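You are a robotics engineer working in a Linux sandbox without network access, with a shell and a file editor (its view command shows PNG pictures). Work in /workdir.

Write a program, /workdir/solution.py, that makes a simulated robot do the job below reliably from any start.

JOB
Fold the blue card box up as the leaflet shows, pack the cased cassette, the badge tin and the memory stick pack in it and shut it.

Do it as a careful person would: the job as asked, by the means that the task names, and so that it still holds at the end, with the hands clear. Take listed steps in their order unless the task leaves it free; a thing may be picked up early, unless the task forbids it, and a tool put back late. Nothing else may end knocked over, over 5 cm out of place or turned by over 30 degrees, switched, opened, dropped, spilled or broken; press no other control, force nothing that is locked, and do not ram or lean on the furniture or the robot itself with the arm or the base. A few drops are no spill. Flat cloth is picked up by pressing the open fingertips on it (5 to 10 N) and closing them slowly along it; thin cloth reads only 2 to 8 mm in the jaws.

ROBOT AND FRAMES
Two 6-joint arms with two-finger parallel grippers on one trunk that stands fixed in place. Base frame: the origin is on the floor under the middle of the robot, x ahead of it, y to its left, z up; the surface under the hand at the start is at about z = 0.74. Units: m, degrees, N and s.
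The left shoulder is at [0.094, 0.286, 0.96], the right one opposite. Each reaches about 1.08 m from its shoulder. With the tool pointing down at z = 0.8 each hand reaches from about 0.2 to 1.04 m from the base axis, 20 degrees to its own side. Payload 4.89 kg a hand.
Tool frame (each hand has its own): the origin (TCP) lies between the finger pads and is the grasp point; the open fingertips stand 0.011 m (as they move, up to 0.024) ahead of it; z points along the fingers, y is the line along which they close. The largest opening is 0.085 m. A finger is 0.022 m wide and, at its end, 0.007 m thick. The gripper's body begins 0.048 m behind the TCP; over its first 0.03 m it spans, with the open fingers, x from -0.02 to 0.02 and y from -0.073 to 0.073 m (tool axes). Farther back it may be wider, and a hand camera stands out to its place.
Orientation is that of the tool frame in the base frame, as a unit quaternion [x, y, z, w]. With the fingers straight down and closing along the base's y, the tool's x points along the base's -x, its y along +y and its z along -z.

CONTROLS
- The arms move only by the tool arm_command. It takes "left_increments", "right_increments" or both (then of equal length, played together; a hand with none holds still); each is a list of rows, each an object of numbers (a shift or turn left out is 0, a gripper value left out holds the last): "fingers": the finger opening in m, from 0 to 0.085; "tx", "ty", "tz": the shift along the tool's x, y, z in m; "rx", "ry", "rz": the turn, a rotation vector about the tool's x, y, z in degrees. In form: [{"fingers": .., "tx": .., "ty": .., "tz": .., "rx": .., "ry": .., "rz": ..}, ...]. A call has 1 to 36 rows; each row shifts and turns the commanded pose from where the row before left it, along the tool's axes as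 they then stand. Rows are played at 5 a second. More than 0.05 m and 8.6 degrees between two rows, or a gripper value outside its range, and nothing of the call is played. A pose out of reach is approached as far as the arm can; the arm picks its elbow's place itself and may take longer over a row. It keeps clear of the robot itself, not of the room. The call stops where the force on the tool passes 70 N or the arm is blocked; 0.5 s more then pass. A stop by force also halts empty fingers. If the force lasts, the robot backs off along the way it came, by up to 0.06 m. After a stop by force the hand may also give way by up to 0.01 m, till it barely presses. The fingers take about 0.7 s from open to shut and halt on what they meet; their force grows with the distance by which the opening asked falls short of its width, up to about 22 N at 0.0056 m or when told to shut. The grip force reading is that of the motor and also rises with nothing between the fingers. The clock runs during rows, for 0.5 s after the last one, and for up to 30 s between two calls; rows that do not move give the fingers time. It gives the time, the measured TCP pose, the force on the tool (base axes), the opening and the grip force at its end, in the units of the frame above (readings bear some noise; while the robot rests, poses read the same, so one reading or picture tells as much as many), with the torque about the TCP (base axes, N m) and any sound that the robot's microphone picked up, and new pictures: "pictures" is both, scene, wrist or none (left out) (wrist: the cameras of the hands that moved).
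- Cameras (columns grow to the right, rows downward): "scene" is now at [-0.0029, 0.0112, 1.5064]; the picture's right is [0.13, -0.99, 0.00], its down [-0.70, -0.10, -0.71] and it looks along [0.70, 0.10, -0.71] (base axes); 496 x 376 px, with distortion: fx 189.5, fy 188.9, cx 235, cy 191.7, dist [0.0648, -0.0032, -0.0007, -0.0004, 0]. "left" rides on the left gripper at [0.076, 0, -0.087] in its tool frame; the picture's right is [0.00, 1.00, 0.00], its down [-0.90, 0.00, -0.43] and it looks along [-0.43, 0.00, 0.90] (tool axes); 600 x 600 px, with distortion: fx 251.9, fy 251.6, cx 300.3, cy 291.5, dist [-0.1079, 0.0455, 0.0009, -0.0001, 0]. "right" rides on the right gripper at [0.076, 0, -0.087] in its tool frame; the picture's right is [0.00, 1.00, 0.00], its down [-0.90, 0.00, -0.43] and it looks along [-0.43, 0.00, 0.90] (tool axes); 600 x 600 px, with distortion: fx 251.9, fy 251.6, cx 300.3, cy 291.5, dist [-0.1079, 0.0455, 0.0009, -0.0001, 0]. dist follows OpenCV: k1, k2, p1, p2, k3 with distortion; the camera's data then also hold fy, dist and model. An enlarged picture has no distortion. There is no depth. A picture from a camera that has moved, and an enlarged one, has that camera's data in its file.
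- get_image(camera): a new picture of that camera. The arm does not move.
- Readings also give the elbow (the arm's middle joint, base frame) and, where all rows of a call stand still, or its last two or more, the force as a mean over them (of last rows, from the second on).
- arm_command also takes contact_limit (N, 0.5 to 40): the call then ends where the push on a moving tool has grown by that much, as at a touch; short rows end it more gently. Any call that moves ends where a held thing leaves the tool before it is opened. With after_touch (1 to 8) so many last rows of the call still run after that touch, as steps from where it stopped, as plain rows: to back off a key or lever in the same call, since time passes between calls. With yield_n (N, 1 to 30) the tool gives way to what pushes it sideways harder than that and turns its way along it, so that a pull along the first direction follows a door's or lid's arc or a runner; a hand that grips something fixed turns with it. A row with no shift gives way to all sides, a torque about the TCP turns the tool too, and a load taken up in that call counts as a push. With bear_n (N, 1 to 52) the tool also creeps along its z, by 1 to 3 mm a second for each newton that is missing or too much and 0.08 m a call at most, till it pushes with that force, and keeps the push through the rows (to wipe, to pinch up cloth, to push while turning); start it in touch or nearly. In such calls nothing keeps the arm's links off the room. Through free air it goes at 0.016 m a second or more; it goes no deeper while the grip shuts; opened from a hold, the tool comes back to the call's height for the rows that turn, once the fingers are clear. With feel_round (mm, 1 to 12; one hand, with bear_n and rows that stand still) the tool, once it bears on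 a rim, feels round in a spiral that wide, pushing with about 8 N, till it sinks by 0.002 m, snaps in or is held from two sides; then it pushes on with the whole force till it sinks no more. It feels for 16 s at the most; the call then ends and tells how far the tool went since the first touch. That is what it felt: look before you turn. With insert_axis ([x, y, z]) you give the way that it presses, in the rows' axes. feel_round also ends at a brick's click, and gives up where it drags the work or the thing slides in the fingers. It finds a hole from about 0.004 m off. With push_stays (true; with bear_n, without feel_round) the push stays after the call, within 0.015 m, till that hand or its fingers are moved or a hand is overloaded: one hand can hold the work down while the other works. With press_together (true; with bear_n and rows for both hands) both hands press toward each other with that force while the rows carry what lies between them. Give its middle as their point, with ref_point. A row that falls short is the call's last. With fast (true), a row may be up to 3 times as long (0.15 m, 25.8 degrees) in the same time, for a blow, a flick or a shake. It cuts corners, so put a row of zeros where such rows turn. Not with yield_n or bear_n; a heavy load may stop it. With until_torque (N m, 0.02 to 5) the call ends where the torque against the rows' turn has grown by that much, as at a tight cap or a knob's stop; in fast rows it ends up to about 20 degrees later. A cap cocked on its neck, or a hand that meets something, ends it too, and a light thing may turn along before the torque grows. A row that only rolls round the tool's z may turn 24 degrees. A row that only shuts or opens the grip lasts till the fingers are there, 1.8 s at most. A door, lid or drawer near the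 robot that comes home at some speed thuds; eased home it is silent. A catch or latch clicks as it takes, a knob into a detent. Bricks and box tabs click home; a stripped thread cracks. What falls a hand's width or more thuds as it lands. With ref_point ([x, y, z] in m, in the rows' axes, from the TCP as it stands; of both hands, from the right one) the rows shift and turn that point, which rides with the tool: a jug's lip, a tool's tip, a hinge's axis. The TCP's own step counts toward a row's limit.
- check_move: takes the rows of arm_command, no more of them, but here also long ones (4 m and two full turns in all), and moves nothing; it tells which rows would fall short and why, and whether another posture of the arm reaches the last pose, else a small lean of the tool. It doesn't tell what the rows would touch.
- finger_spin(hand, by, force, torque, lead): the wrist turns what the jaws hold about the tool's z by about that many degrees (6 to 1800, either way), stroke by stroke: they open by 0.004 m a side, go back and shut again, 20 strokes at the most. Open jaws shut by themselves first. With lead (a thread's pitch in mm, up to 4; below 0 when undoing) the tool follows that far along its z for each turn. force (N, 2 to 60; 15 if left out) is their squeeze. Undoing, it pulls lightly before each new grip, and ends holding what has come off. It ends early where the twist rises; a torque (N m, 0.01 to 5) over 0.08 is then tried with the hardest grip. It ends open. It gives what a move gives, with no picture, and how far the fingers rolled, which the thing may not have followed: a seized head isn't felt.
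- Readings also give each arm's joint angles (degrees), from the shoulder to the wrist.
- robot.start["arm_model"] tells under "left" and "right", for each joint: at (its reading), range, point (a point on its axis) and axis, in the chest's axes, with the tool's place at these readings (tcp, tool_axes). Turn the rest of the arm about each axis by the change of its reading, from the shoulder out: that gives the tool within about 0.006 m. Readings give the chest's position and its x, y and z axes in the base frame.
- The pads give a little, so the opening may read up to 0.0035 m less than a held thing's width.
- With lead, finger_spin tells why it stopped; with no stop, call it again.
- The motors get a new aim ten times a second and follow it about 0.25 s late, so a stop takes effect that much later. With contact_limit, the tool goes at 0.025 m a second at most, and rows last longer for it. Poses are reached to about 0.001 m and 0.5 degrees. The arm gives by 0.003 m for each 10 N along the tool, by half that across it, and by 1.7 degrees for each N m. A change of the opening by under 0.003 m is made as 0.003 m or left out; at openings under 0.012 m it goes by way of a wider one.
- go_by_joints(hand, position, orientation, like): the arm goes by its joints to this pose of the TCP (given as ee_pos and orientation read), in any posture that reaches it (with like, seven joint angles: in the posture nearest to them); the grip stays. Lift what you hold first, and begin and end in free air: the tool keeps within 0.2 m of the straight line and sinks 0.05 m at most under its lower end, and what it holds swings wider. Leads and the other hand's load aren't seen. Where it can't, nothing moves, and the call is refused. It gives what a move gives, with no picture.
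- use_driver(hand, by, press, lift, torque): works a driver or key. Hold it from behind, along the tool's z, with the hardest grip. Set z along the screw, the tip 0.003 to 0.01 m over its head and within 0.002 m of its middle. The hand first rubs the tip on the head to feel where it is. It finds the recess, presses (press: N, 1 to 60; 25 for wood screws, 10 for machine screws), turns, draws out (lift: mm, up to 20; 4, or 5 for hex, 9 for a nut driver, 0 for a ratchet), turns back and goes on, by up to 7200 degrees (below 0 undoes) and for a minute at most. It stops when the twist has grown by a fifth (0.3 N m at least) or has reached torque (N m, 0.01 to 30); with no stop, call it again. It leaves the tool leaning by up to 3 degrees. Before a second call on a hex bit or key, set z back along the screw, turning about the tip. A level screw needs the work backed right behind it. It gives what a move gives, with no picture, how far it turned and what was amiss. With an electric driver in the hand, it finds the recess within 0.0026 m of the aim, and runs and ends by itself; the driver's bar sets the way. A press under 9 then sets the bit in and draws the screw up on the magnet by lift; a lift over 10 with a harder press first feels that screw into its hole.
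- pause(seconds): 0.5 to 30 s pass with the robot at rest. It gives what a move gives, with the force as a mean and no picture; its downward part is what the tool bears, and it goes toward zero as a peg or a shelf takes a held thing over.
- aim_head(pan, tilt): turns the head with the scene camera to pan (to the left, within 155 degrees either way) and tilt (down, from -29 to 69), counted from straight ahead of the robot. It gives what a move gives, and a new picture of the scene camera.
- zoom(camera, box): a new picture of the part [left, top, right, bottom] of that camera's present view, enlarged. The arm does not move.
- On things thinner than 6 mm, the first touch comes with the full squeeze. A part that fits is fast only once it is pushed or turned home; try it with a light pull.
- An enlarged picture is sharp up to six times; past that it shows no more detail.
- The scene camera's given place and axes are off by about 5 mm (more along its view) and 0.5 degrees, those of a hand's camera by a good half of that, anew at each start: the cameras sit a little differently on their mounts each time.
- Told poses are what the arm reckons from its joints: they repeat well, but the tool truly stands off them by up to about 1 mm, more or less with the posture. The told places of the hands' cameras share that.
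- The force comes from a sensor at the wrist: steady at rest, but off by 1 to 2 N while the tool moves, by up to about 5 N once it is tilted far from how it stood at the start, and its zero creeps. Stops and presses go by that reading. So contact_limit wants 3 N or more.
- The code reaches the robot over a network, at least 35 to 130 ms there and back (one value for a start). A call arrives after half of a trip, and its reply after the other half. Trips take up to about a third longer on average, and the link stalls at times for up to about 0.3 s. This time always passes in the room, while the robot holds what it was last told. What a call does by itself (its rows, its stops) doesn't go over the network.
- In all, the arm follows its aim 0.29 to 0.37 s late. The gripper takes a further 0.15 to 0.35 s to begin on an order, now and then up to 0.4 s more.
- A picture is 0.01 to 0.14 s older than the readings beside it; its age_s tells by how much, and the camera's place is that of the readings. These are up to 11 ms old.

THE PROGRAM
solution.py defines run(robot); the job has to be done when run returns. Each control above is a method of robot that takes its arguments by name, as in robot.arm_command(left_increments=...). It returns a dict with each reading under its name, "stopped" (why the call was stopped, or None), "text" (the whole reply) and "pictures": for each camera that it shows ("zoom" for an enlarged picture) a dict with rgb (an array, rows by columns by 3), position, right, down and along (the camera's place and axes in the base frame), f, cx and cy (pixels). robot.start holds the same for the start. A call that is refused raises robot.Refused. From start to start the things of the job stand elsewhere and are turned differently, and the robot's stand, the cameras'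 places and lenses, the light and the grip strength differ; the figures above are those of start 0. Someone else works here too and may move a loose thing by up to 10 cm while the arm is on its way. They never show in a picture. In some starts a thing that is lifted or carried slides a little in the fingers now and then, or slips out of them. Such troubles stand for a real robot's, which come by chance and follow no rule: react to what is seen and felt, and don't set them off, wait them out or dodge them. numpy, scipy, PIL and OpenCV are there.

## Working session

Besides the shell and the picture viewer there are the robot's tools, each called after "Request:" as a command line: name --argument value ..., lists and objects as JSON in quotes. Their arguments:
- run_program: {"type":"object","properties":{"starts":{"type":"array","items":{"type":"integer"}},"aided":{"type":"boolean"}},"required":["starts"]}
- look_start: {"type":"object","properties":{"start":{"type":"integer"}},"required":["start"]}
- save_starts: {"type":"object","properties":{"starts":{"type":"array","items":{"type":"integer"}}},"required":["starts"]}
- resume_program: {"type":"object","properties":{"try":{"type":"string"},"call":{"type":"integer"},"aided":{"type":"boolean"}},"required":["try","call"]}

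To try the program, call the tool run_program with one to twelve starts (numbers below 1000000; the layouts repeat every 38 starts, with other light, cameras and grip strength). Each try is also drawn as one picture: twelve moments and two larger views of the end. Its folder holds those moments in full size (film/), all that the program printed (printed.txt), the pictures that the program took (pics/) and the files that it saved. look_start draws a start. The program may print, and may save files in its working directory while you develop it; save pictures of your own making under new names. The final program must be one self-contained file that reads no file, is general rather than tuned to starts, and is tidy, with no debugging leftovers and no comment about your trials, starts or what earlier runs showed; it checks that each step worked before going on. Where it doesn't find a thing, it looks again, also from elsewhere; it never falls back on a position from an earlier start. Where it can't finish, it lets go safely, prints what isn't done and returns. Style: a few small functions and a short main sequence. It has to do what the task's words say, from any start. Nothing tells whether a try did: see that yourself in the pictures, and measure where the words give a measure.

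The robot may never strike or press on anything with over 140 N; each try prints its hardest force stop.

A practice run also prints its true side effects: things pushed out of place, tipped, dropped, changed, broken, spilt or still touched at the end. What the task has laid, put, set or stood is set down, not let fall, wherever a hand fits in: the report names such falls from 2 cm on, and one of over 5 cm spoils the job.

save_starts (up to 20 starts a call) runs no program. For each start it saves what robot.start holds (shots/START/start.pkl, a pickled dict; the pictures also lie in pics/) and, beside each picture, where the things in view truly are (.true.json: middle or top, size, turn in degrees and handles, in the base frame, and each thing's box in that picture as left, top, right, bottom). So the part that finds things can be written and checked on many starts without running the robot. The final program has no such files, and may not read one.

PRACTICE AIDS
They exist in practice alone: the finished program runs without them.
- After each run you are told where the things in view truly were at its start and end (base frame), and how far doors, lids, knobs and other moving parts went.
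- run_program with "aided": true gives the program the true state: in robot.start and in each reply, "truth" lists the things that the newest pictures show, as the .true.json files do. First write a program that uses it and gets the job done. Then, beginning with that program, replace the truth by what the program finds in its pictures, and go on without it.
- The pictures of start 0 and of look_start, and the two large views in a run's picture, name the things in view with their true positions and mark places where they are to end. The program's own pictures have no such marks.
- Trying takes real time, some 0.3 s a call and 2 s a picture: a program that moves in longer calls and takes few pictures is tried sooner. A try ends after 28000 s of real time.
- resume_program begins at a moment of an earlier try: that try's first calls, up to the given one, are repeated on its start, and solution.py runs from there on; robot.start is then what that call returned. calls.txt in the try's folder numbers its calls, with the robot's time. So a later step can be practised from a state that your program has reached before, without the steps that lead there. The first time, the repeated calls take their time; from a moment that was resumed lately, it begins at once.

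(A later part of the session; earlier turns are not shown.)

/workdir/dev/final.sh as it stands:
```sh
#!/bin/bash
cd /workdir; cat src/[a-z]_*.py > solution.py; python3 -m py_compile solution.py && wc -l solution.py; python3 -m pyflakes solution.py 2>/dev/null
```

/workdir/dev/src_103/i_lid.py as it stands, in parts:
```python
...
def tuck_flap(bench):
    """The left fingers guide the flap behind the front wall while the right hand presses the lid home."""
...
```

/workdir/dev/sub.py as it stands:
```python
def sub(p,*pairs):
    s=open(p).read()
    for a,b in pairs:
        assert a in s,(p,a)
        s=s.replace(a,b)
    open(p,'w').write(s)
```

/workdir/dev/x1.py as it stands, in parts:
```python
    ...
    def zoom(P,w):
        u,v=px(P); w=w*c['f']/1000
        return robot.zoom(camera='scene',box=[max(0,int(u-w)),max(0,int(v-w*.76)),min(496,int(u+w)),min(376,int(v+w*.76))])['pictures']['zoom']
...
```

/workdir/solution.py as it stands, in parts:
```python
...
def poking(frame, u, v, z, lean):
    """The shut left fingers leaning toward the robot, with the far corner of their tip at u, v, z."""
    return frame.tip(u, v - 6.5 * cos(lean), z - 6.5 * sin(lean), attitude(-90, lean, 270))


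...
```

View /tmp/lid.png

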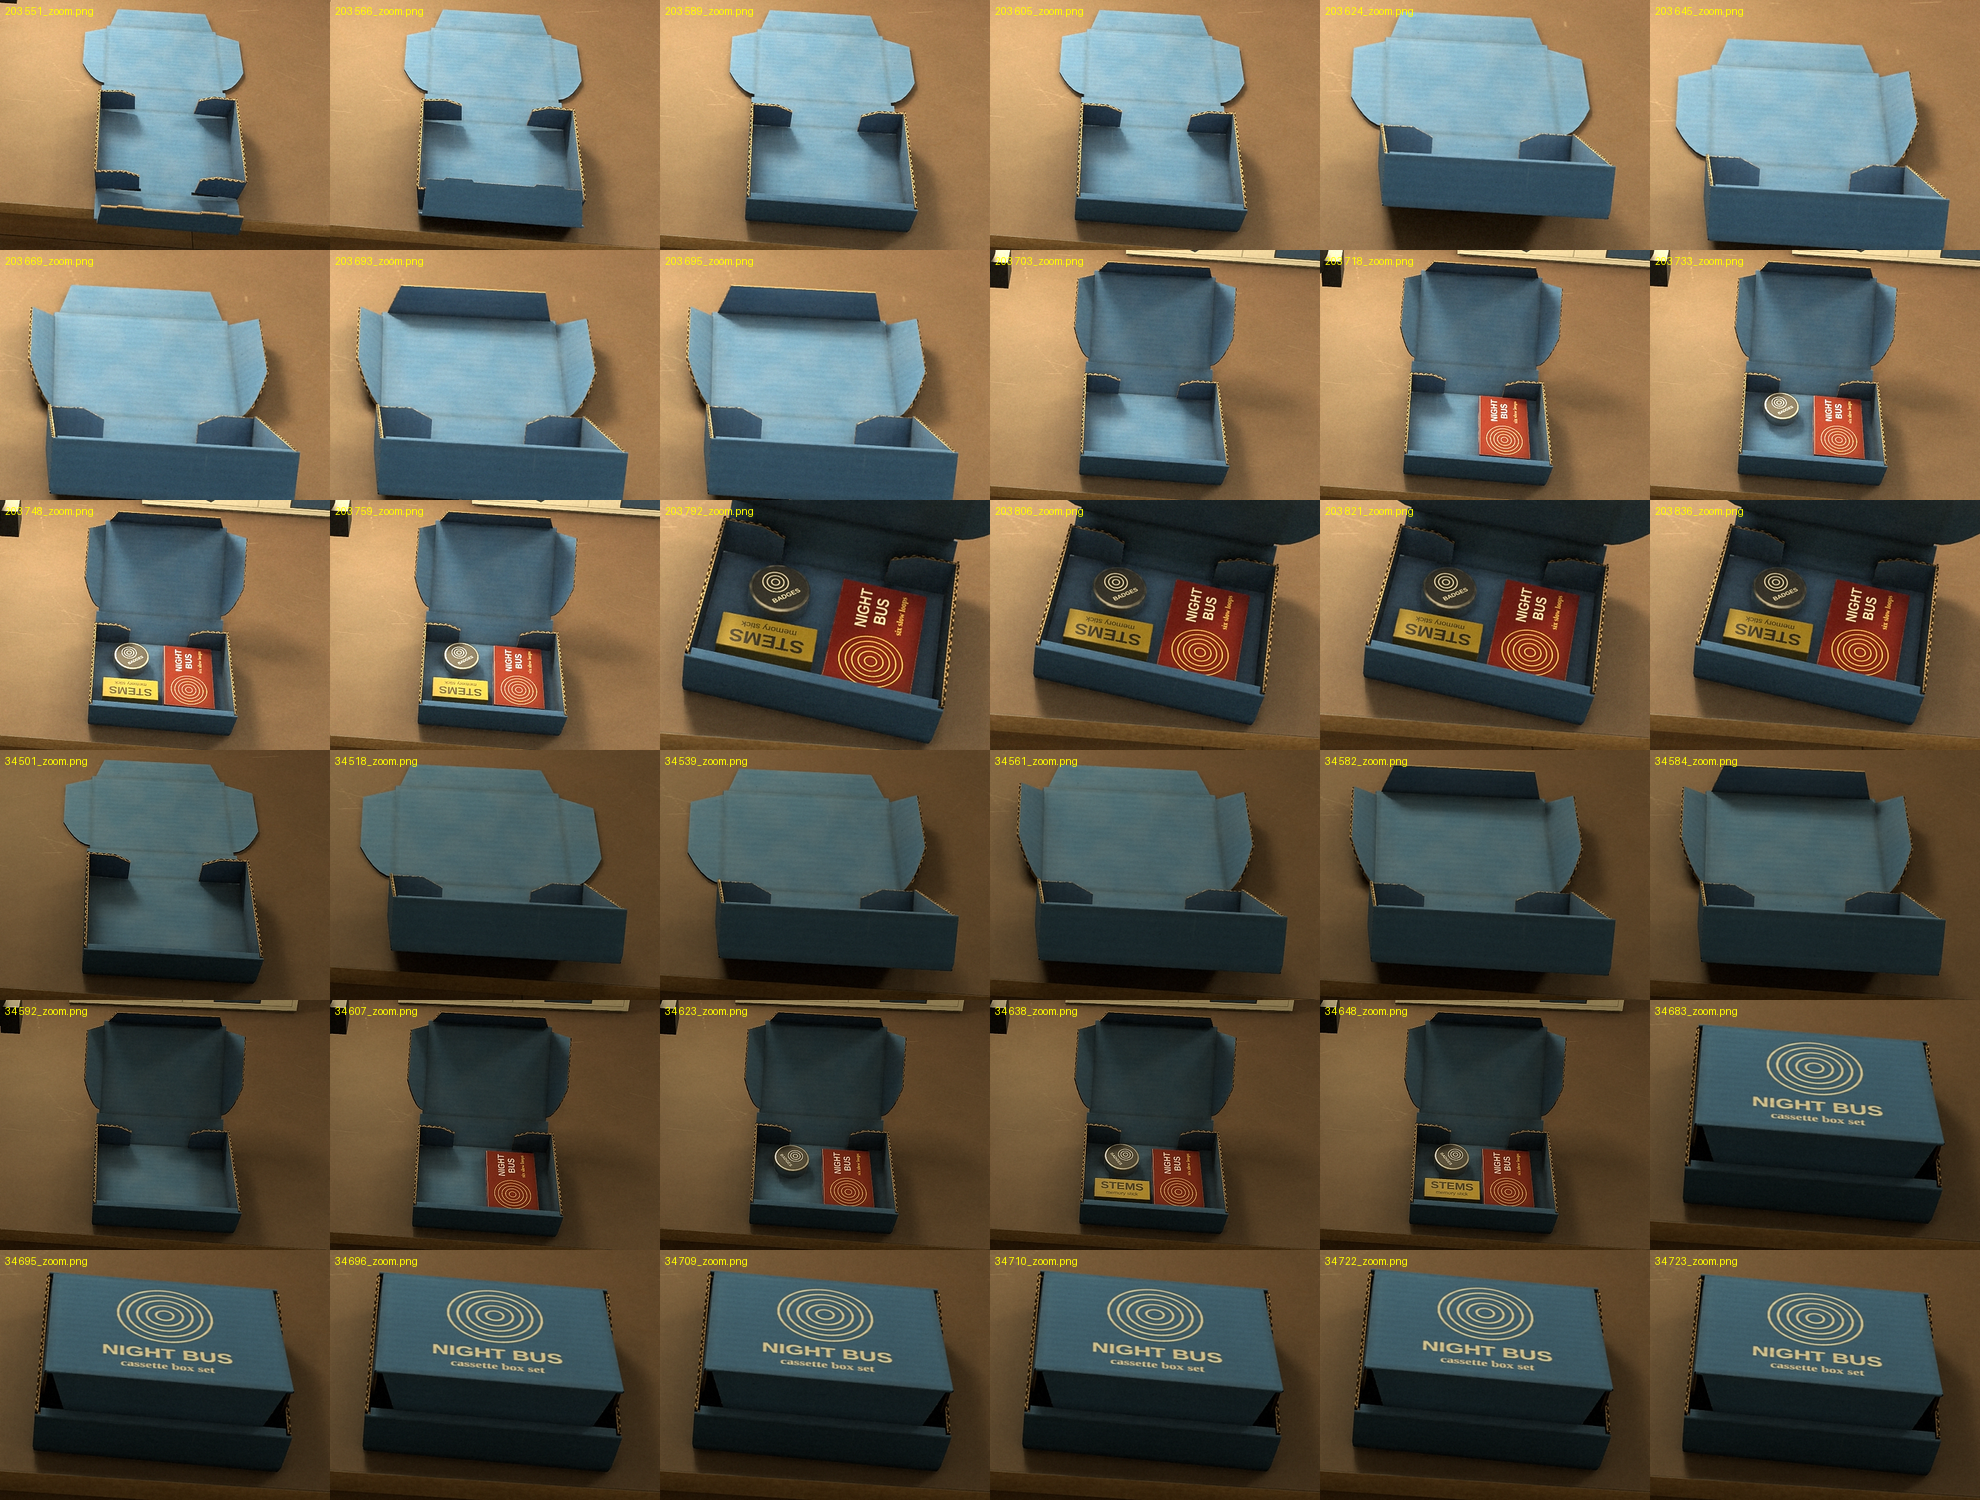

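```bash
cd /workdir; cat src/i_lid.py; sed -n '1,/def lies_flush/p' src/j_pack.py
```

```text
# ------------------------------------------------------------------ the lid

LID = 143.2                      # the lid's length


def fold_back(bench):
    """crease the back wall by tipping the tray over it"""
    arms = bench.arms
    x = min(509, bench.back_limit - 385)         # where both hands have reach and room for the lid's flaps

    def stroke(over, wait):
        if not pinch_side(bench, 20, 35):
            return
        frame, tilt, over = bench.square(x, bench.work_y), bench.box['base'], min(over, 94)
        hold = frame.tip(-10, 112, 8, attitude(-90, 30, 125))
        arms.move({RIGHT: wall_pose(frame, tilt, 20, 35)}, step=15)
        bench.box.update(x=x, y=bench.work_y, yaw=-90.0)
        arms.move({LEFT: [frame.tip(-120, 110, 170, attitude(-90)), raised(hold, 80)]})
        arms.press(LEFT, hold, 22)
        arms.move({RIGHT: [wall_pose(frame, a, 20, 35) for a in np.linspace(tilt, over, 20)]})
        arms.wait(wait)
        arms.move({RIGHT: [wall_pose(frame, a, 20, 35) for a in np.linspace(over, 56, 7)]})
        arms.grip(RIGHT, 40)
        arms.move({RIGHT: wall_pose(frame, 56, 100, 35)})
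        arms.move({LEFT: raised(hold, 6)}, step=5)
        arms.move({LEFT: frame.tip(-60, 160, 130, attitude(-90, 30, 125))})

    bend(bench, 'base', 36, 92, 10, stroke)


def fold_lid_flaps(bench):
    """fold the lid's wings and flap, and stand the tray on its floor again"""
    for hand in (RIGHT, LEFT):
        wing = NAME[hand] + ' wing'
        bend(bench, wing, 42, 95, 1, raise_panel(bench, wing, hand, 37, 28))
    bend(bench, 'flap', 78, 142, 10, raise_panel(bench, 'flap', RIGHT, 37.8, 28, 10, 28))
    for _ in range(3):
        bench.look('base')
        if pinch_side(bench, 20, 20):
            tilt, x = bench.box['base'], max(574, bench.edge + 95)
            bench.arms.move({RIGHT: [wall_pose(bench.frame, a, 20, 20) for a in np.linspace(tilt, 0, 9)]})
            bench.arms.move({RIGHT: wall_pose(bench.square(x, bench.work_y), 0, 20, 20)}, step=15)
            bench.arms.grip(RIGHT, 40)
            bench.box.update({'x': x, 'y': bench.work_y, 'yaw': -90.0, 'base': 0.0, 'back wall': tilt})
            return bench.look('back wall')
    raise Trouble('the tipped tray could not be taken hold of')


def lid_axes(back, lid):
    """The middle of the lid's crease, the way along the lid and its outer normal, in the box's frame."""
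    return (np.array([0, 76.5 + 45.8 * cos(back), 1.5 + 45.8 * sin(back)]),
            np.array([0, cos(back + lid), sin(back + lid)]), np.array([0, sin(back + lid), -cos(back + lid)]))


def behind_lid(frame, back, lid, u=58, clear=0):
    """The shut right fingers hanging behind the lid's end."""
    crease, along, _ = lid_axes(back, lid)
    radius = LID - 23 / along[2]
    return frame.tip(u, crease[1] + max(LID * along[1], radius * along[1]) + 11.5 + clear,
                     crease[2] + radius * along[2] - clear / 2, attitude(0, 5, 90))


def astride_lid(frame, hand, lid, out=0, up=0):
    """Open jaws across a side of the lid: one fingertip on the lid, the other pad on the wing."""
    crease, along, normal = lid_axes(90, lid)
    opening, outward_axis = 56, hand * X * sin(18) + normal * cos(18)
    z, x = -outward_axis * cos(30) - along * sin(30), along * cos(30) - outward_axis * sin(30)
    across, tips = normal * sin(18) - hand * X * cos(18), z * finger_reach(opening)
    place = np.linalg.solve([normal, across, along], [
        normal @ (crease - tips - across * opening / 2 - x * FINGER) + 1.5,
        across @ (crease + hand * X * 94.5 + normal * 0.5) + opening / 2, along @ (crease - tips) + 100])
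    return Pose(frame.point(*place + hand * X * out + normal * up),
                frame.axes @ np.column_stack([x, np.cross(z, x), z]), opening)


def raise_lid(bench):
    """Stand the back wall up and bring the lid forward, until both hands are astride it."""
    arms, frame, back, lid = bench.arms, bench.frame, bench.box['back wall'], bench.box['lid']

    def steadying(clear):
        return frame.tip(-20, -78 - clear * sin(35), 48 + clear * cos(35), attitude(0, 35, 270))

    arms.move({LEFT: steadying(60), RIGHT: frame.tip(180, 110, 190, attitude(0, 5, 90))})
    arms.move({LEFT: steadying(6), RIGHT: behind_lid(frame, back, lid, 180, 20)})
    arms.move({LEFT: steadying(-4)}, step=3)
    arms.move({RIGHT: behind_lid(frame, back, lid, 58, 20)}, step=20)
    arms.move({RIGHT: [behind_lid(frame, a, lid) for a in np.linspace(back - 5, 90, 12)]
               + [behind_lid(frame, 90, a) for a in np.linspace(lid, 40, 11)]}, step=8)
    arms.wait(3)
    arms.move({RIGHT: behind_lid(frame, 90, 30)}, step=6)
    arms.move({LEFT: steadying(40)}, step=10)
    arms.move({LEFT: [frame.tip(-170, -90, 130, attitude(0, 25, 180), 56), astride_lid(frame, LEFT, 30, 70, 30),
                      astride_lid(frame, LEFT, 30, 26, 15)]})
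    arms.move({LEFT: astride_lid(frame, LEFT, 30, 26)}, step=4)
    arms.move({RIGHT: behind_lid(frame, 90, 15)}, step=10)
    arms.move({RIGHT: [astride_lid(frame, RIGHT, 30, 40, 30), astride_lid(frame, RIGHT, 30, 26, 15)]})
    arms.move({RIGHT: astride_lid(frame, RIGHT, 30, 26)}, step=4)


def tuck_wings(bench):
    """Press the wings in and lower them between the walls; False if they catch. The right hand stays on the lid."""
    arms, frame = bench.arms, bench.frame

    def both(stages, **options):
        return arms.move({hand: [astride_lid(frame, hand, *stage) for stage in stages] for hand in NAME},
                         step=4, **options)

    both([(30, 0), (30, -5)])
    if both([(lid, -5) for lid in range(33, 55, 3)], limit=12):
        both([(30, -5), (30, 26), (30, 40, 50)])
        return False
    both([(56, 5), (60, 16), (68, 16)])
    arms.move({LEFT: [astride_lid(frame, LEFT, 68, 20, 15), astride_lid(frame, LEFT, 68, 50, 60)]}, step=20)
    return True


def tuck_flap(bench):
    """The left fingers guide the flap behind the front wall while the right hand presses the lid home."""
    arms, frame = bench.arms, bench.frame
    arms.move({LEFT: [poking(frame, -30, -130, 110, 35), poking(frame, -30, -85, 72, 35)]}, step=20)
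    arms.move({LEFT: poking(frame, -30, -64, 70, 35)}, step=3)
    jammed = arms.move({RIGHT: [astride_lid(frame, RIGHT, lid, 16) for lid in (71, 74, 77, 80)],
                        LEFT: [poking(frame, -30, -64, z, 35) for z in (66, 62, 61, 61)]}, step=4, limit=12)
    arms.move({LEFT: poking(frame, -30, -110, 90, 35)}, step=10)
    if not jammed and not arms.move({RIGHT: [astride_lid(frame, RIGHT, lid, 16) for lid in (84, 88, 92.5)]},
                                    step=4, limit=15):
        arms.wait(10)
    arms.move({RIGHT: raised(arms.aim[RIGHT], 20)}, step=4)


def lies_flush(bench):
    """Does the lid's top reach the front wall? If it stands open, the flap shows there in another shade."""
    view, frame = bench.close_up(panel_corners(bench.box), 25), bench.frame
    points = np.array([[frame.point(u, v, RIM) for u in range(-80, 81, 4)] for v in range(-66, 31, 4)])
    shades = np.log(np.median(sample(view.rgb[..., 2], view.project(points)), 1))
    return np.abs(shades[:3] - np.median(shades[10:])).max() < 0.3


def shut_lid(bench):
    """shut the lid with its wings and flap inside"""
    bench.look('back wall')
    for _ in range(4):
        wings_in = bench.box['lid'] > 65
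        if wings_in:
            bench.arms.move({RIGHT: [astride_lid(bench.frame, RIGHT, 68, 50, 60),
                                     astride_lid(bench.frame, RIGHT, 68, 16)]}, step=20)
        else:
            raise_lid(bench)
        if wings_in or tuck_wings(bench):
            tuck_flap(bench)
            bench.box.update(dict.fromkeys(carried_by('back wall'), 90.0))
        bench.step_aside()
        bench.arms.wait(10)
        bench.look('back wall', 'lid')
        if min(bench.box['back wall'], bench.box['lid']) > 80 and lies_flush(bench):
            return
    raise Trouble('the lid does not stay shut')


# ------------------------------------------------------------------ packing

BERTHS = {CASSETTE: (43, 6, 90), TIN: (-41, 34, 90), PACK: (-41, -25, 0)}     # u, v and yaw in the box


def put_in(bench, thing):
    """Carry a thing over the wall and lay it in its berth. A standing cassette is leaned over and let down."""
    arms, frame, pose = bench.arms, bench.frame, holding(thing)
    u, v, yaw = BERTHS[thing.name]
    roll = 58 if thing.size[2] > RIM else 0
    berth, yaw = frame.point(80 if roll else u, v, CARD), frame.yaw + yaw
    if not pick_up(bench, thing):
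        return
    near = berth + unit(thing.place - berth) * min(np.linalg.norm(thing.place - berth), 230)
    if carry(bench, thing.name, [pose(near, thing.yaw, LOW), pose(near, thing.yaw, RIM + 15),
                                 pose(berth, yaw, RIM + 15, roll=roll)]):
        arms.move({LEFT: pose(berth, yaw, 14, roll=roll)}, step=5, limit=6)
        arms.move({LEFT: pose(berth, yaw, -3, roll=roll)}, step=1.5, limit=4)
        down = arms.aim[LEFT]
        if roll:
            arms.move({LEFT: [raised(down, lift)._replace(opening=opening) for opening, lift in
                              ((30, 1), (45, 1), (60, 2), (72, 3), (WIDE, 5)) for _ in range(3)]})
            arms.move({LEFT: down._replace(position=down.position + 5 * Z - 7 * frame.axes[:, 0])}, step=3)
        else:
            arms.grip(LEFT, thing.size[1] + 9)
        bench.last_seen[thing.name] = frame.point(u, v, CARD)
    bench.rise()


def is_packed(bench, thing):
    """Does the thing lie low and within the walls?"""
    corners = bench.frame.local(thing.place + thing_solid(thing.name, thing.size) @ turn(Z, thing.yaw).T)
    return thing.size[2] < 40 and (np.abs(corners[:, :2] - [0, 3]) < [95, 73]).all()


def pack(bench, name):
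    for _ in range(7):
        thing = bench.seen_from_above(name, bench.last_seen[name]) or bench.locate(name)
        if is_packed(bench, thing):
            return
        put_in(bench, thing)
        bench.look()
    raise Trouble('the %s could not be laid in the box' % name)


def pack_things(bench):
    """pack the cassette, the tin and the memory stick pack"""
    for name in 2 * list(BERTHS):                # the second round finds them all still in
        pack(bench, name)
```

Request:
save_starts --starts '[34]'

```text
shots/34: start.pkl, pics/000_scene.true.json, pics/000_right.true.json, pics/000_left.true.json
```

```bash
cd /workdir; grep -n "def poking" -A5 src/*.py; python3 - <<'E'
from PIL import Image, ImageDraw
import glob
W=Image.new('RGB',(5*400,3*300))
z=sorted(glob.glob('runs/108_start32/pics/*zoom.png'))
print([p[-12:-9] for p in z[-24:]])
P=[z[i] for i in (-20,-17,-14,-11,-9,-8,-7,-5)]+sorted(glob.glob('runs/108_start32/film/*'))[-4:-2]+sorted(glob.glob('runs/108_start34/film/*'))[-3:-1]+sorted(glob.glob('runs/108_start203/film/*'))[-3:]
for i,p in enumerate(P):
    im=Image.open(p).convert('RGB')
    if 'film' in p: im=im.crop((200,90,520,330))
    im=im.resize((400,300),Image.LANCZOS)
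    ImageDraw.Draw(im).text((5,5),p[9:],fill='yellow')
    W.paste(im,(i%5*400,i//5*300))
W.save('/tmp/lid.png')
for s,n in ((34,585),(203,690),(37,415)):
    L=[l.split() for l in open(f'runs/108_start{s}/calls.txt')]
    t0=0;out=''
    for l in L:
        c,t,k=int(l[0]),float(l[1]),l[3]
        if n<c<n+60: out+=('\n%d Z '%c if k=='zoom' else ('P' if k=='pause' else '')+'%.1f '%(t-t0))
        t0=t
    print(s,out)
E
```

```text
src/h_front.py:7:def poking(frame, u, v, z, lean):
src/h_front.py-8-    """The shut left fingers leaning toward the robot, with the far corner of their tip at u, v, z."""
src/h_front.py-9-    return frame.tip(u, v - 6.5 * cos(lean), z - 6.5 * sin(lean), attitude(-90, lean, 270))
src/h_front.py-10-
src/h_front.py-11-
src/h_front.py-12-def under_panel(frame, u, crease, radius, angle, lean, beyond=0):
['037', '042', '059', '065', '082', '087', '104', '106', '111', '115', '126', '128', '130', '180', '182', '185', '225', '227', '230', '231', '234', '235', '238', '239']
34 0.0 1.3 0.1 3.4 
590 Z 4.2 1.8 1.6 2.2 8.0 4.8 P3.6 1.6 1.7 3.4 1.6 1.6 1.8 1.6 2.5 2.8 1.8 1.9 1.9 2.1 1.7 4.2 2.3 2.6 2.1 1.5 1.8 1.2 1.1 3.4 P10.6 1.0 
623 Z 6.0 3.9 2.4 2.5 2.0 1.8 1.1 1.2 3.4 P10.6 1.1 
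635 Z 
636 Z 4.2 4.1 2.4 2.7 1.9 1.8 1.3 1.2 
203 1.5 0.2 1.6 0.1 1.3 0.1 3.4 
698 Z 4.0 1.8 1.6 2.1 8.0 4.8 P3.7 1.5 1.8 3.4 1.5 1.6 1.8 1.5 2.6 4.0 2.9 1.5 4.3 2.4 2.3 2.1 2.8 P10.6 1.8 1.2 1.2 1.4 3.3 P10.7 0.9 
730 Z 6.1 3.8 2.3 2.4 1.9 2.2 P10.7 1.7 1.2 1.3 3.6 P10.6 1.0 
744 Z 6.2 4.0 2.4 2.3 2.0 
37 0.1 1.6 0.1 1.1 0.1 3.3 
422 Z 4.0 2.5 1.6 2.9 8.8 4.8 P3.6 1.5 1.7 3.3 1.5 1.5 1.7 1.4 3.1 3.9 1.5 2.1 1.5 4.2 2.3 2.3 1.9 2.1 P10.6 1.7 1.0 1.3 3.3 P10.6 0.9 
454 Z 
455 Z 1.7 1.7 3.1 
```

View /tmp/lid.png

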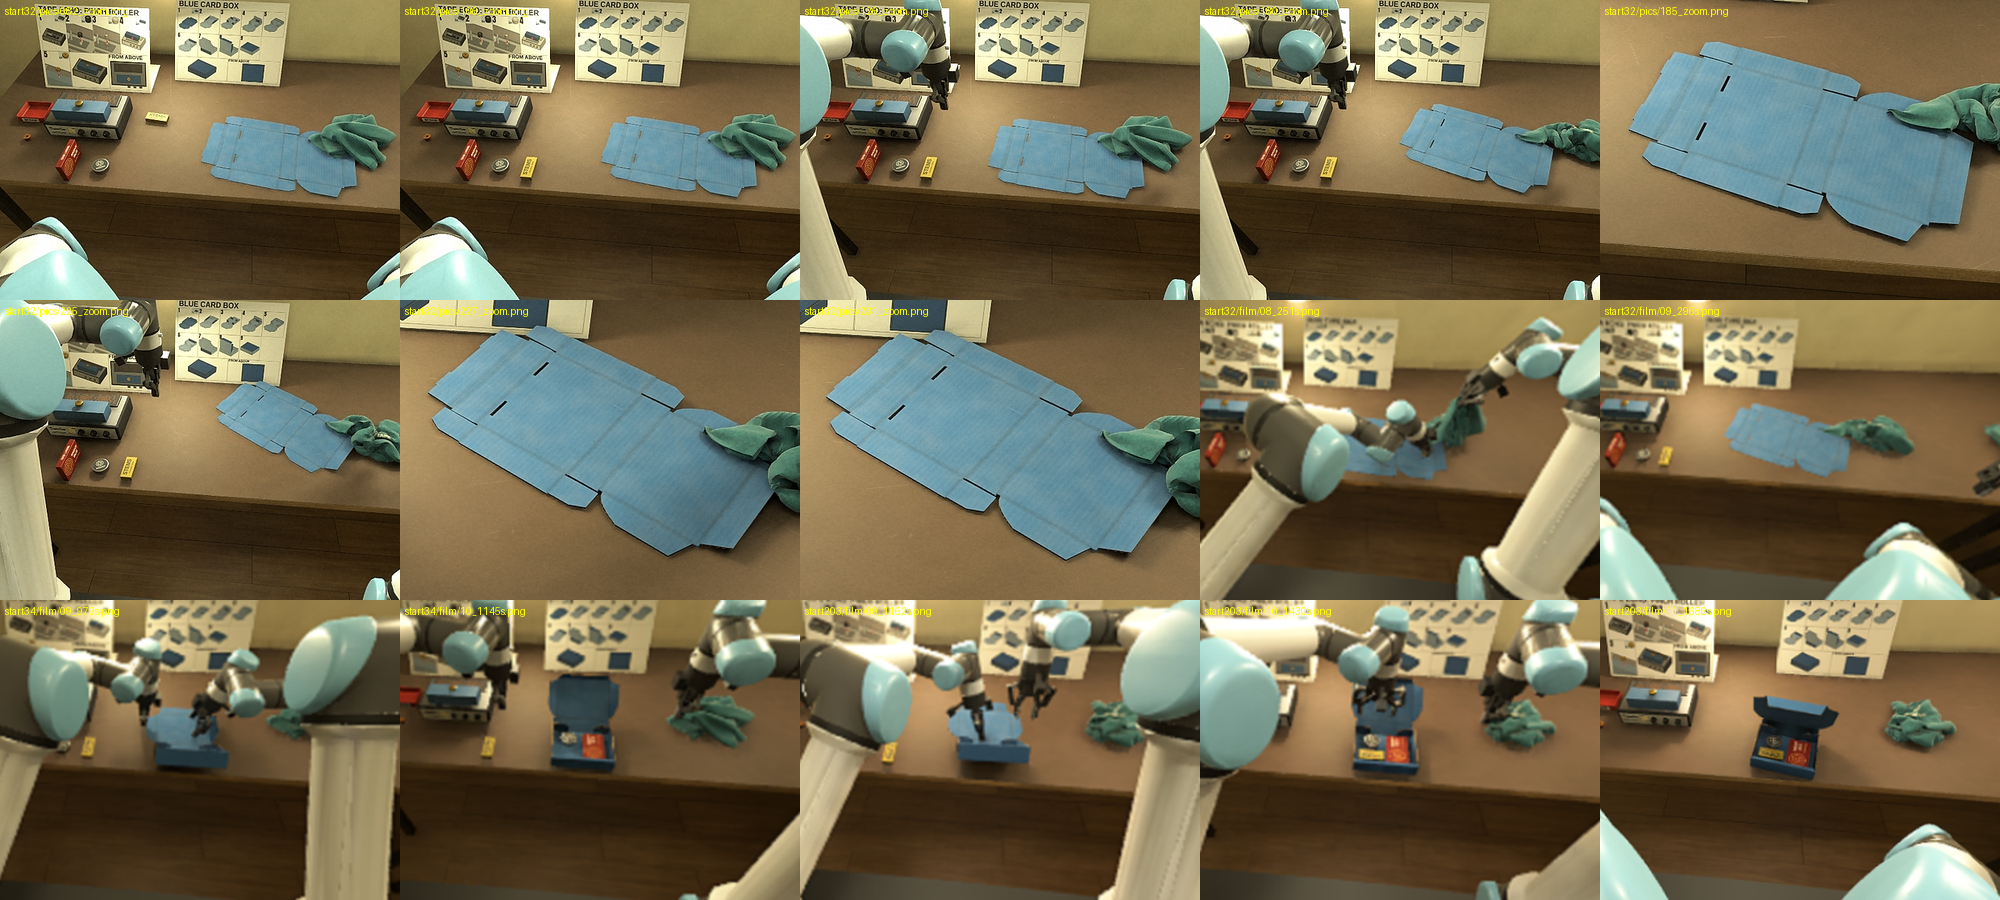

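```bash
cd /workdir; python3 - <<'E'
import sys; sys.path.insert(0,'dev')
from sub import sub
sub('src/i_lid.py',('def tuck_flap(bench):','def tuck_flap(bench, v):'),
('"""The left fingers guide the flap behind the front wall while the right hand presses the lid home."""','"""The left fingers, going in as far as v, guide the flap behind the front wall; the right press the lid home."""'),
('poking(frame, -30, -64, 70, 35)','poking(frame, -30, v, 70, 35)'),('poking(frame, -30, -64, z, 35)','poking(frame, -30, v, z, 35)'),
('''    for _ in range(4):
        wings_in''','''    for v in (-63, -61, -59, -57):
        wings_in'''),('            tuck_flap(bench)\n','            tuck_flap(bench, v)\n'))
E
bash dev/final.sh; diff dev/tidy_108.py solution.py; cp solution.py dev/tidy_109.py
```

```text
1566 solution.py
1444,1445c1444,1445
< def tuck_flap(bench):
<     """The left fingers guide the flap behind the front wall while the right hand presses the lid home."""
---
> def tuck_flap(bench, v):
>     """The left fingers, going in as far as v, guide the flap behind the front wall; the right press the lid home."""
1448c1448
<     arms.move({LEFT: poking(frame, -30, -64, 70, 35)}, step=3)
---
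>     arms.move({LEFT: poking(frame, -30, v, 70, 35)}, step=3)
1450c1450
<                         LEFT: [poking(frame, -30, -64, z, 35) for z in (66, 62, 61, 61)]}, step=4, limit=12)
---
>                         LEFT: [poking(frame, -30, v, z, 35) for z in (66, 62, 61, 61)]}, step=4, limit=12)
1469c1469
<     for _ in range(4):
---
>     for v in (-63, -61, -59, -57):
1477c1477
<             tuck_flap(bench)
---
>             tuck_flap(bench, v)
```

Request:
run_program --starts '[34,267,281,283,287,289,291,293,299,300,302,303]'

```text
start 34: the program ran to its end; ended at 1278 s after 622 calls; force stops 0; side effects: none; picture: runs/110_start34/film.png
truly, at the start (base frame, m): blue card box middle [0.738, -0.187, 0.741], turned 109.0 degrees; cased cassette middle [0.831, 0.059, 0.775], turned -12.0 degrees; blue card box inside top [0.737, -0.187, 0.743], turned 109.0 degrees; badge tin middle [0.636, 0.145, 0.749], turned -145.0 degrees; memory stick pack middle [0.737, 0.093, 0.748], turned -100.0 degrees; cover nut middle [0.754, 0.34, 0.855], turned -90.0 degrees; tape echo mix knob middle [0.7, 0.256, 0.778], turned to 135.0 degrees (shut 0.0, open 270.0); head cover middle [0.754, 0.34, 0.827], turned -90.0 degrees; tape echo repeat knob middle [0.7, 0.298, 0.778], turned to 135.0 degrees (shut 0.0, open 270.0); tape echo time knob middle [0.7, 0.34, 0.778], turned to 135.0 degrees (shut 0.0, open 270.0); tape echo middle [0.789, 0.34, 0.8], turned -90.0 degrees; blue card box back wall middle [0.645, -0.22, 0.741], turned to -0.0 degrees (shut 90.0, open 0.0); blue card box lid middle [0.556, -0.251, 0.741], turned to -0.0 degrees (shut 90.0, open 0.0); blue card box left back ear middle [0.685, -0.331, 0.741], turned to 0.0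 degrees (shut 90.0, open 0.0); blue card box right back ear middle [0.606, -0.107, 0.741], turned to 0.0 degrees (shut 90.0, open 0.0); blue card box left lid wing middle [0.59, -0.355, 0.741], turned to 0.0 degrees (shut 90.0, open 0.0)
truly, at the end (base frame, m): blue card box middle [0.618, -0.109, 0.741], turned -93.0 degrees; cased cassette middle [0.624, -0.153, 0.751], turned -3.0 degrees; blue card box inside top [0.62, -0.109, 0.743], turned -93.0 degrees; badge tin middle [0.656, -0.069, 0.752], turned -153.0 degrees; memory stick pack middle [0.594, -0.068, 0.751], turned -92.0 degrees
truly, parts that move: tape echo mix knob turns from 0 (shut) to 270 (open) degrees: 135 at the start, 135 to 135 on the way, 135 at the end; tape echo repeat knob turns from 0 (shut) to 270 (open) degrees: 135 at the start, 135 to 135 on the way, 135 at the end; tape echo time knob turns from 0 (shut) to 270 (open) degrees: 135 at the start, 135 to 135 on the way, 135 at the end; blue card box back wall turns from 90 (shut) to 0 (open) degrees: -0 at the start, -0.8 to 90.6 on the way, 90.5 at the end; blue card box lid turns from 90 (shut) to 0 (open) degrees: -0 at the start, -0.5 to 90.5 on the way, 90.5 at the end; blue card box left back ear turns from 90 (shut) to 0 (open) degrees: 0 at the start, -14.9 to 158.8 on the way, 91.3 at the end; blue card box right back ear turns from 90 (shut) to 0 (open) degrees: 0 at the start, -18.1 to 153.8 on the way, 90.1 at the end; blue card box left lid wing turns from 90 (shut) to 0 (open) degrees: 0 at the start, 0 to 104.3 on the way, 87.5 at the end
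Done: find the blank and the table
Done: get the blank clear of the shirt
Done: move the things to pack out of the way
Done: lay the blank square before the robot
Done: fold the side walls up
Done: turn the four ears in
Done: crease the inner wall so that it will roll in
Done: fold the front wall up and roll it over until its tabs click home
Done: crease the back wall by tipping the tray over it
Done: fold the lid's wings and flap, and stand the tray on its floor again
Done: pack the cassette, the tin and the memory stick pack
Done: shut the lid with its wings and flap inside

start 267: the program ran to its end; ended at 1218 s after 627 calls; force stops 0; side effects: none; picture: runs/110_start267/film.png
truly, at the start (base frame, m): blue card box middle [0.652, -0.135, 0.741], turned 103.0 degrees; cased cassette middle [0.726, 0.155, 0.775], turned 18.0 degrees; blue card box inside top [0.65, -0.136, 0.743], turned 103.0 degrees; badge tin middle [0.518, 0.165, 0.749], turned 70.0 degrees; memory stick pack middle [0.603, 0.105, 0.748], turned 70.0 degrees; cover nut middle [0.654, 0.39, 0.855], turned -90.0 degrees; head cover middle [0.654, 0.39, 0.827], turned -90.0 degrees; tape echo middle [0.689, 0.39, 0.8], turned -90.0 degrees; tape echo repeat knob middle [0.6, 0.348, 0.778], turned to 135.0 degrees (shut 0.0, open 270.0); tape echo time knob middle [0.6, 0.39, 0.778], turned to 135.0 degrees (shut 0.0, open 270.0); tape echo mix knob middle [0.6, 0.306, 0.778], turned to 135.0 degrees (shut 0.0, open 270.0); blue card box left back ear middle [0.583, -0.274, 0.741], turned to 0.0 degrees (shut 90.0, open 0.0); blue card box left side middle [0.679, -0.251, 0.741], turned to 0.0 degrees (shut 90.0, open 0.0); blue card box left lid wing middle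 [0.486, -0.286, 0.741], turned to 0.0 degrees (shut 90.0, open 0.0); blue card box back wall middle [0.555, -0.158, 0.741], turned to -0.0 degrees (shut 90.0, open 0.0); tape echo leaflet middle [0.959, 0.43, 0.873], turned -90.0 degrees
truly, at the end (base frame, m): blue card box middle [0.572, -0.112, 0.741], turned -96.0 degrees; cased cassette middle [0.573, -0.154, 0.751], turned -7.0 degrees; blue card box inside top [0.574, -0.112, 0.743], turned -96.0 degrees; badge tin middle [0.612, -0.073, 0.752], turned 64.0 degrees; memory stick pack middle [0.55, -0.07, 0.751], turned -96.0 degrees; cover nut middle [0.654, 0.39, 0.855], turned -90.0 degrees; tape echo time knob middle [0.6, 0.39, 0.778], turned to 135.0 degrees (shut 0.0, open 270.0); cracked pinch roller middle [0.59, 0.58, 0.747], turned -90.0 degrees; head cover middle [0.654, 0.39, 0.827], turned -90.0 degrees; tape echo repeat knob middle [0.6, 0.348, 0.778], turned to 135.0 degrees (shut 0.0, open 270.0); tape echo mix knob middle [0.6, 0.306, 0.778], turned to 135.0 degrees (shut 0.0, open 270.0)
truly, parts that move: tape echo repeat knob turns from 0 (shut) to 270 (open) degrees: 135 at the start, 135 to 135 on the way, 135 at the end; tape echo time knob turns from 0 (shut) to 270 (open) degrees: 135 at the start, 135 to 135 on the way, 135 at the end; tape echo mix knob turns from 0 (shut) to 270 (open) degrees: 135 at the start, 135 to 135 on the way, 135 at the end; blue card box left back ear turns from 90 (shut) to 0 (open) degrees: 0 at the start, -13.2 to 156.2 on the way, 90.6 at the end; blue card box left side turns from 90 (shut) to 0 (open) degrees: 0 at the start, 0 to 140.8 on the way, 89.9 at the end; blue card box left lid wing turns from 90 (shut) to 0 (open) degrees: 0 at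 the start, 0 to 103.8 on the way, 87.6 at the end; blue card box back wall turns from 90 (shut) to 0 (open) degrees: -0 at the start, -0.5 to 90.6 on the way, 90.6 at the end; blue card box lid flap turns from 90 (shut) to 0 (open) degrees: -0 at the start, -0 to 140.2 on the way, 88.8 at the end
Done: find the blank and the table
Done: get the blank clear of the shirt
Done: move the things to pack out of the way
Done: lay the blank square before the robot
Done: fold the side walls up
Done: turn the four ears in
Done: crease the inner wall so that it will roll in
Done: fold the front wall up and roll it over until its tabs click home
Done: crease the back wall by tipping the tray over it
Done: fold the lid's wings and flap, and stand the tray on its floor again
Done: pack the cassette, the tin and the memory stick pack
Done: shut the lid with its wings and flap inside

start 281: the program ran to its end; ended at 1360 s after 677 calls; force stops 0; side effects: none; picture: runs/110_start281/film.png
truly, at the start (base frame, m): blue card box middle [0.773, -0.111, 0.741], turned 86.0 degrees; cased cassette middle [0.818, 0.088, 0.775], turned 9.0 degrees; blue card box inside top [0.771, -0.111, 0.743], turned 86.0 degrees; badge tin middle [0.777, 0.228, 0.749], turned 110.0 degrees; memory stick pack middle [0.653, 0.109, 0.748], turned -167.0 degrees; cover nut middle [0.704, 0.44, 0.855], turned -90.0 degrees; head cover middle [0.704, 0.44, 0.827], turned -90.0 degrees; tape echo mix knob middle [0.65, 0.356, 0.778], turned to 135.0 degrees (shut 0.0, open 270.0); tape echo repeat knob middle [0.65, 0.398, 0.778], turned to 135.0 degrees (shut 0.0, open 270.0); tape echo time knob middle [0.65, 0.44, 0.778], turned to 135.0 degrees (shut 0.0, open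 270.0); blue card box left lid wing middle [0.571, -0.207, 0.741], turned to 0.0 degrees (shut 90.0, open 0.0); tape echo middle [0.739, 0.44, 0.8], turned -90.0 degrees; blue card box lid flap middle [0.491, -0.093, 0.741], turned to 0.0 degrees (shut 90.0, open 0.0); blue card box lid middle [0.58, -0.099, 0.741], turned to 0.0 degrees (shut 90.0, open 0.0); blue card box left back ear middle [0.667, -0.223, 0.741], turned to 0.0 degrees (shut 90.0, open 0.0); blue card box back wall middle [0.674, -0.105, 0.741], turned to -0.0 degrees (shut 90.0, open 0.0)
truly, at the end (base frame, m): blue card box middle [0.568, -0.113, 0.741], turned -95.0 degrees; cased cassette middle [0.574, -0.156, 0.751], turned -5.0 degrees; blue card box inside top [0.57, -0.113, 0.743], turned -95.0 degrees; badge tin middle [0.608, -0.076, 0.752], turned 105.0 degrees; memory stick pack middle [0.543, -0.07, 0.751], turned 85.0 degrees
truly, parts that move: tape echo mix knob turns from 0 (shut) to 270 (open) degrees: 135 at the start, 135 to 135 on the way, 135 at the end; tape echo repeat knob turns from 0 (shut) to 270 (open) degrees: 135 at the start, 135 to 135 on the way, 135 at the end; tape echo time knob turns from 0 (shut) to 270 (open) degrees: 135 at the start, 135 to 135 on the way, 135 at the end; blue card box left lid wing turns from 90 (shut) to 0 (open) degrees: 0 at the start, 0 to 106.6 on the way, 87.5 at the end; blue card box lid flap turns from 90 (shut) to 0 (open) degrees: 0 at the start, 0 to 139.7 on the way, 89.5 at the end; blue card box lid turns from 90 (shut) to 0 (open) degrees: 0 at the start, -0.5 to 90.8 on the way, 90.8 at the end; blue card box left back ear turns from 90 (shut) to 0 (open) degrees: 0 at the start, -16.4 to 155.7 on the way,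 90 at the end; blue card box back wall turns from 90 (shut) to 0 (open) degrees: -0 at the start, -0.7 to 90.5 on the way, 90.5 at the end
Done: find the blank and the table
Done: get the blank clear of the shirt
Done: move the things to pack out of the way
Done: lay the blank square before the robot
Done: fold the side walls up
Done: turn the four ears in
Done: crease the inner wall so that it will roll in
Done: fold the front wall up and roll it over until its tabs click home
Done: crease the back wall by tipping the tray over it
Done: fold the lid's wings and flap, and stand the tray on its floor again
Done: pack the cassette, the tin and the memory stick pack
Done: shut the lid with its wings and flap inside

start 283: the program ran to its end; ended at 1057 s after 484 calls; force stops 0; side effects: none; picture: runs/110_start283/film.png
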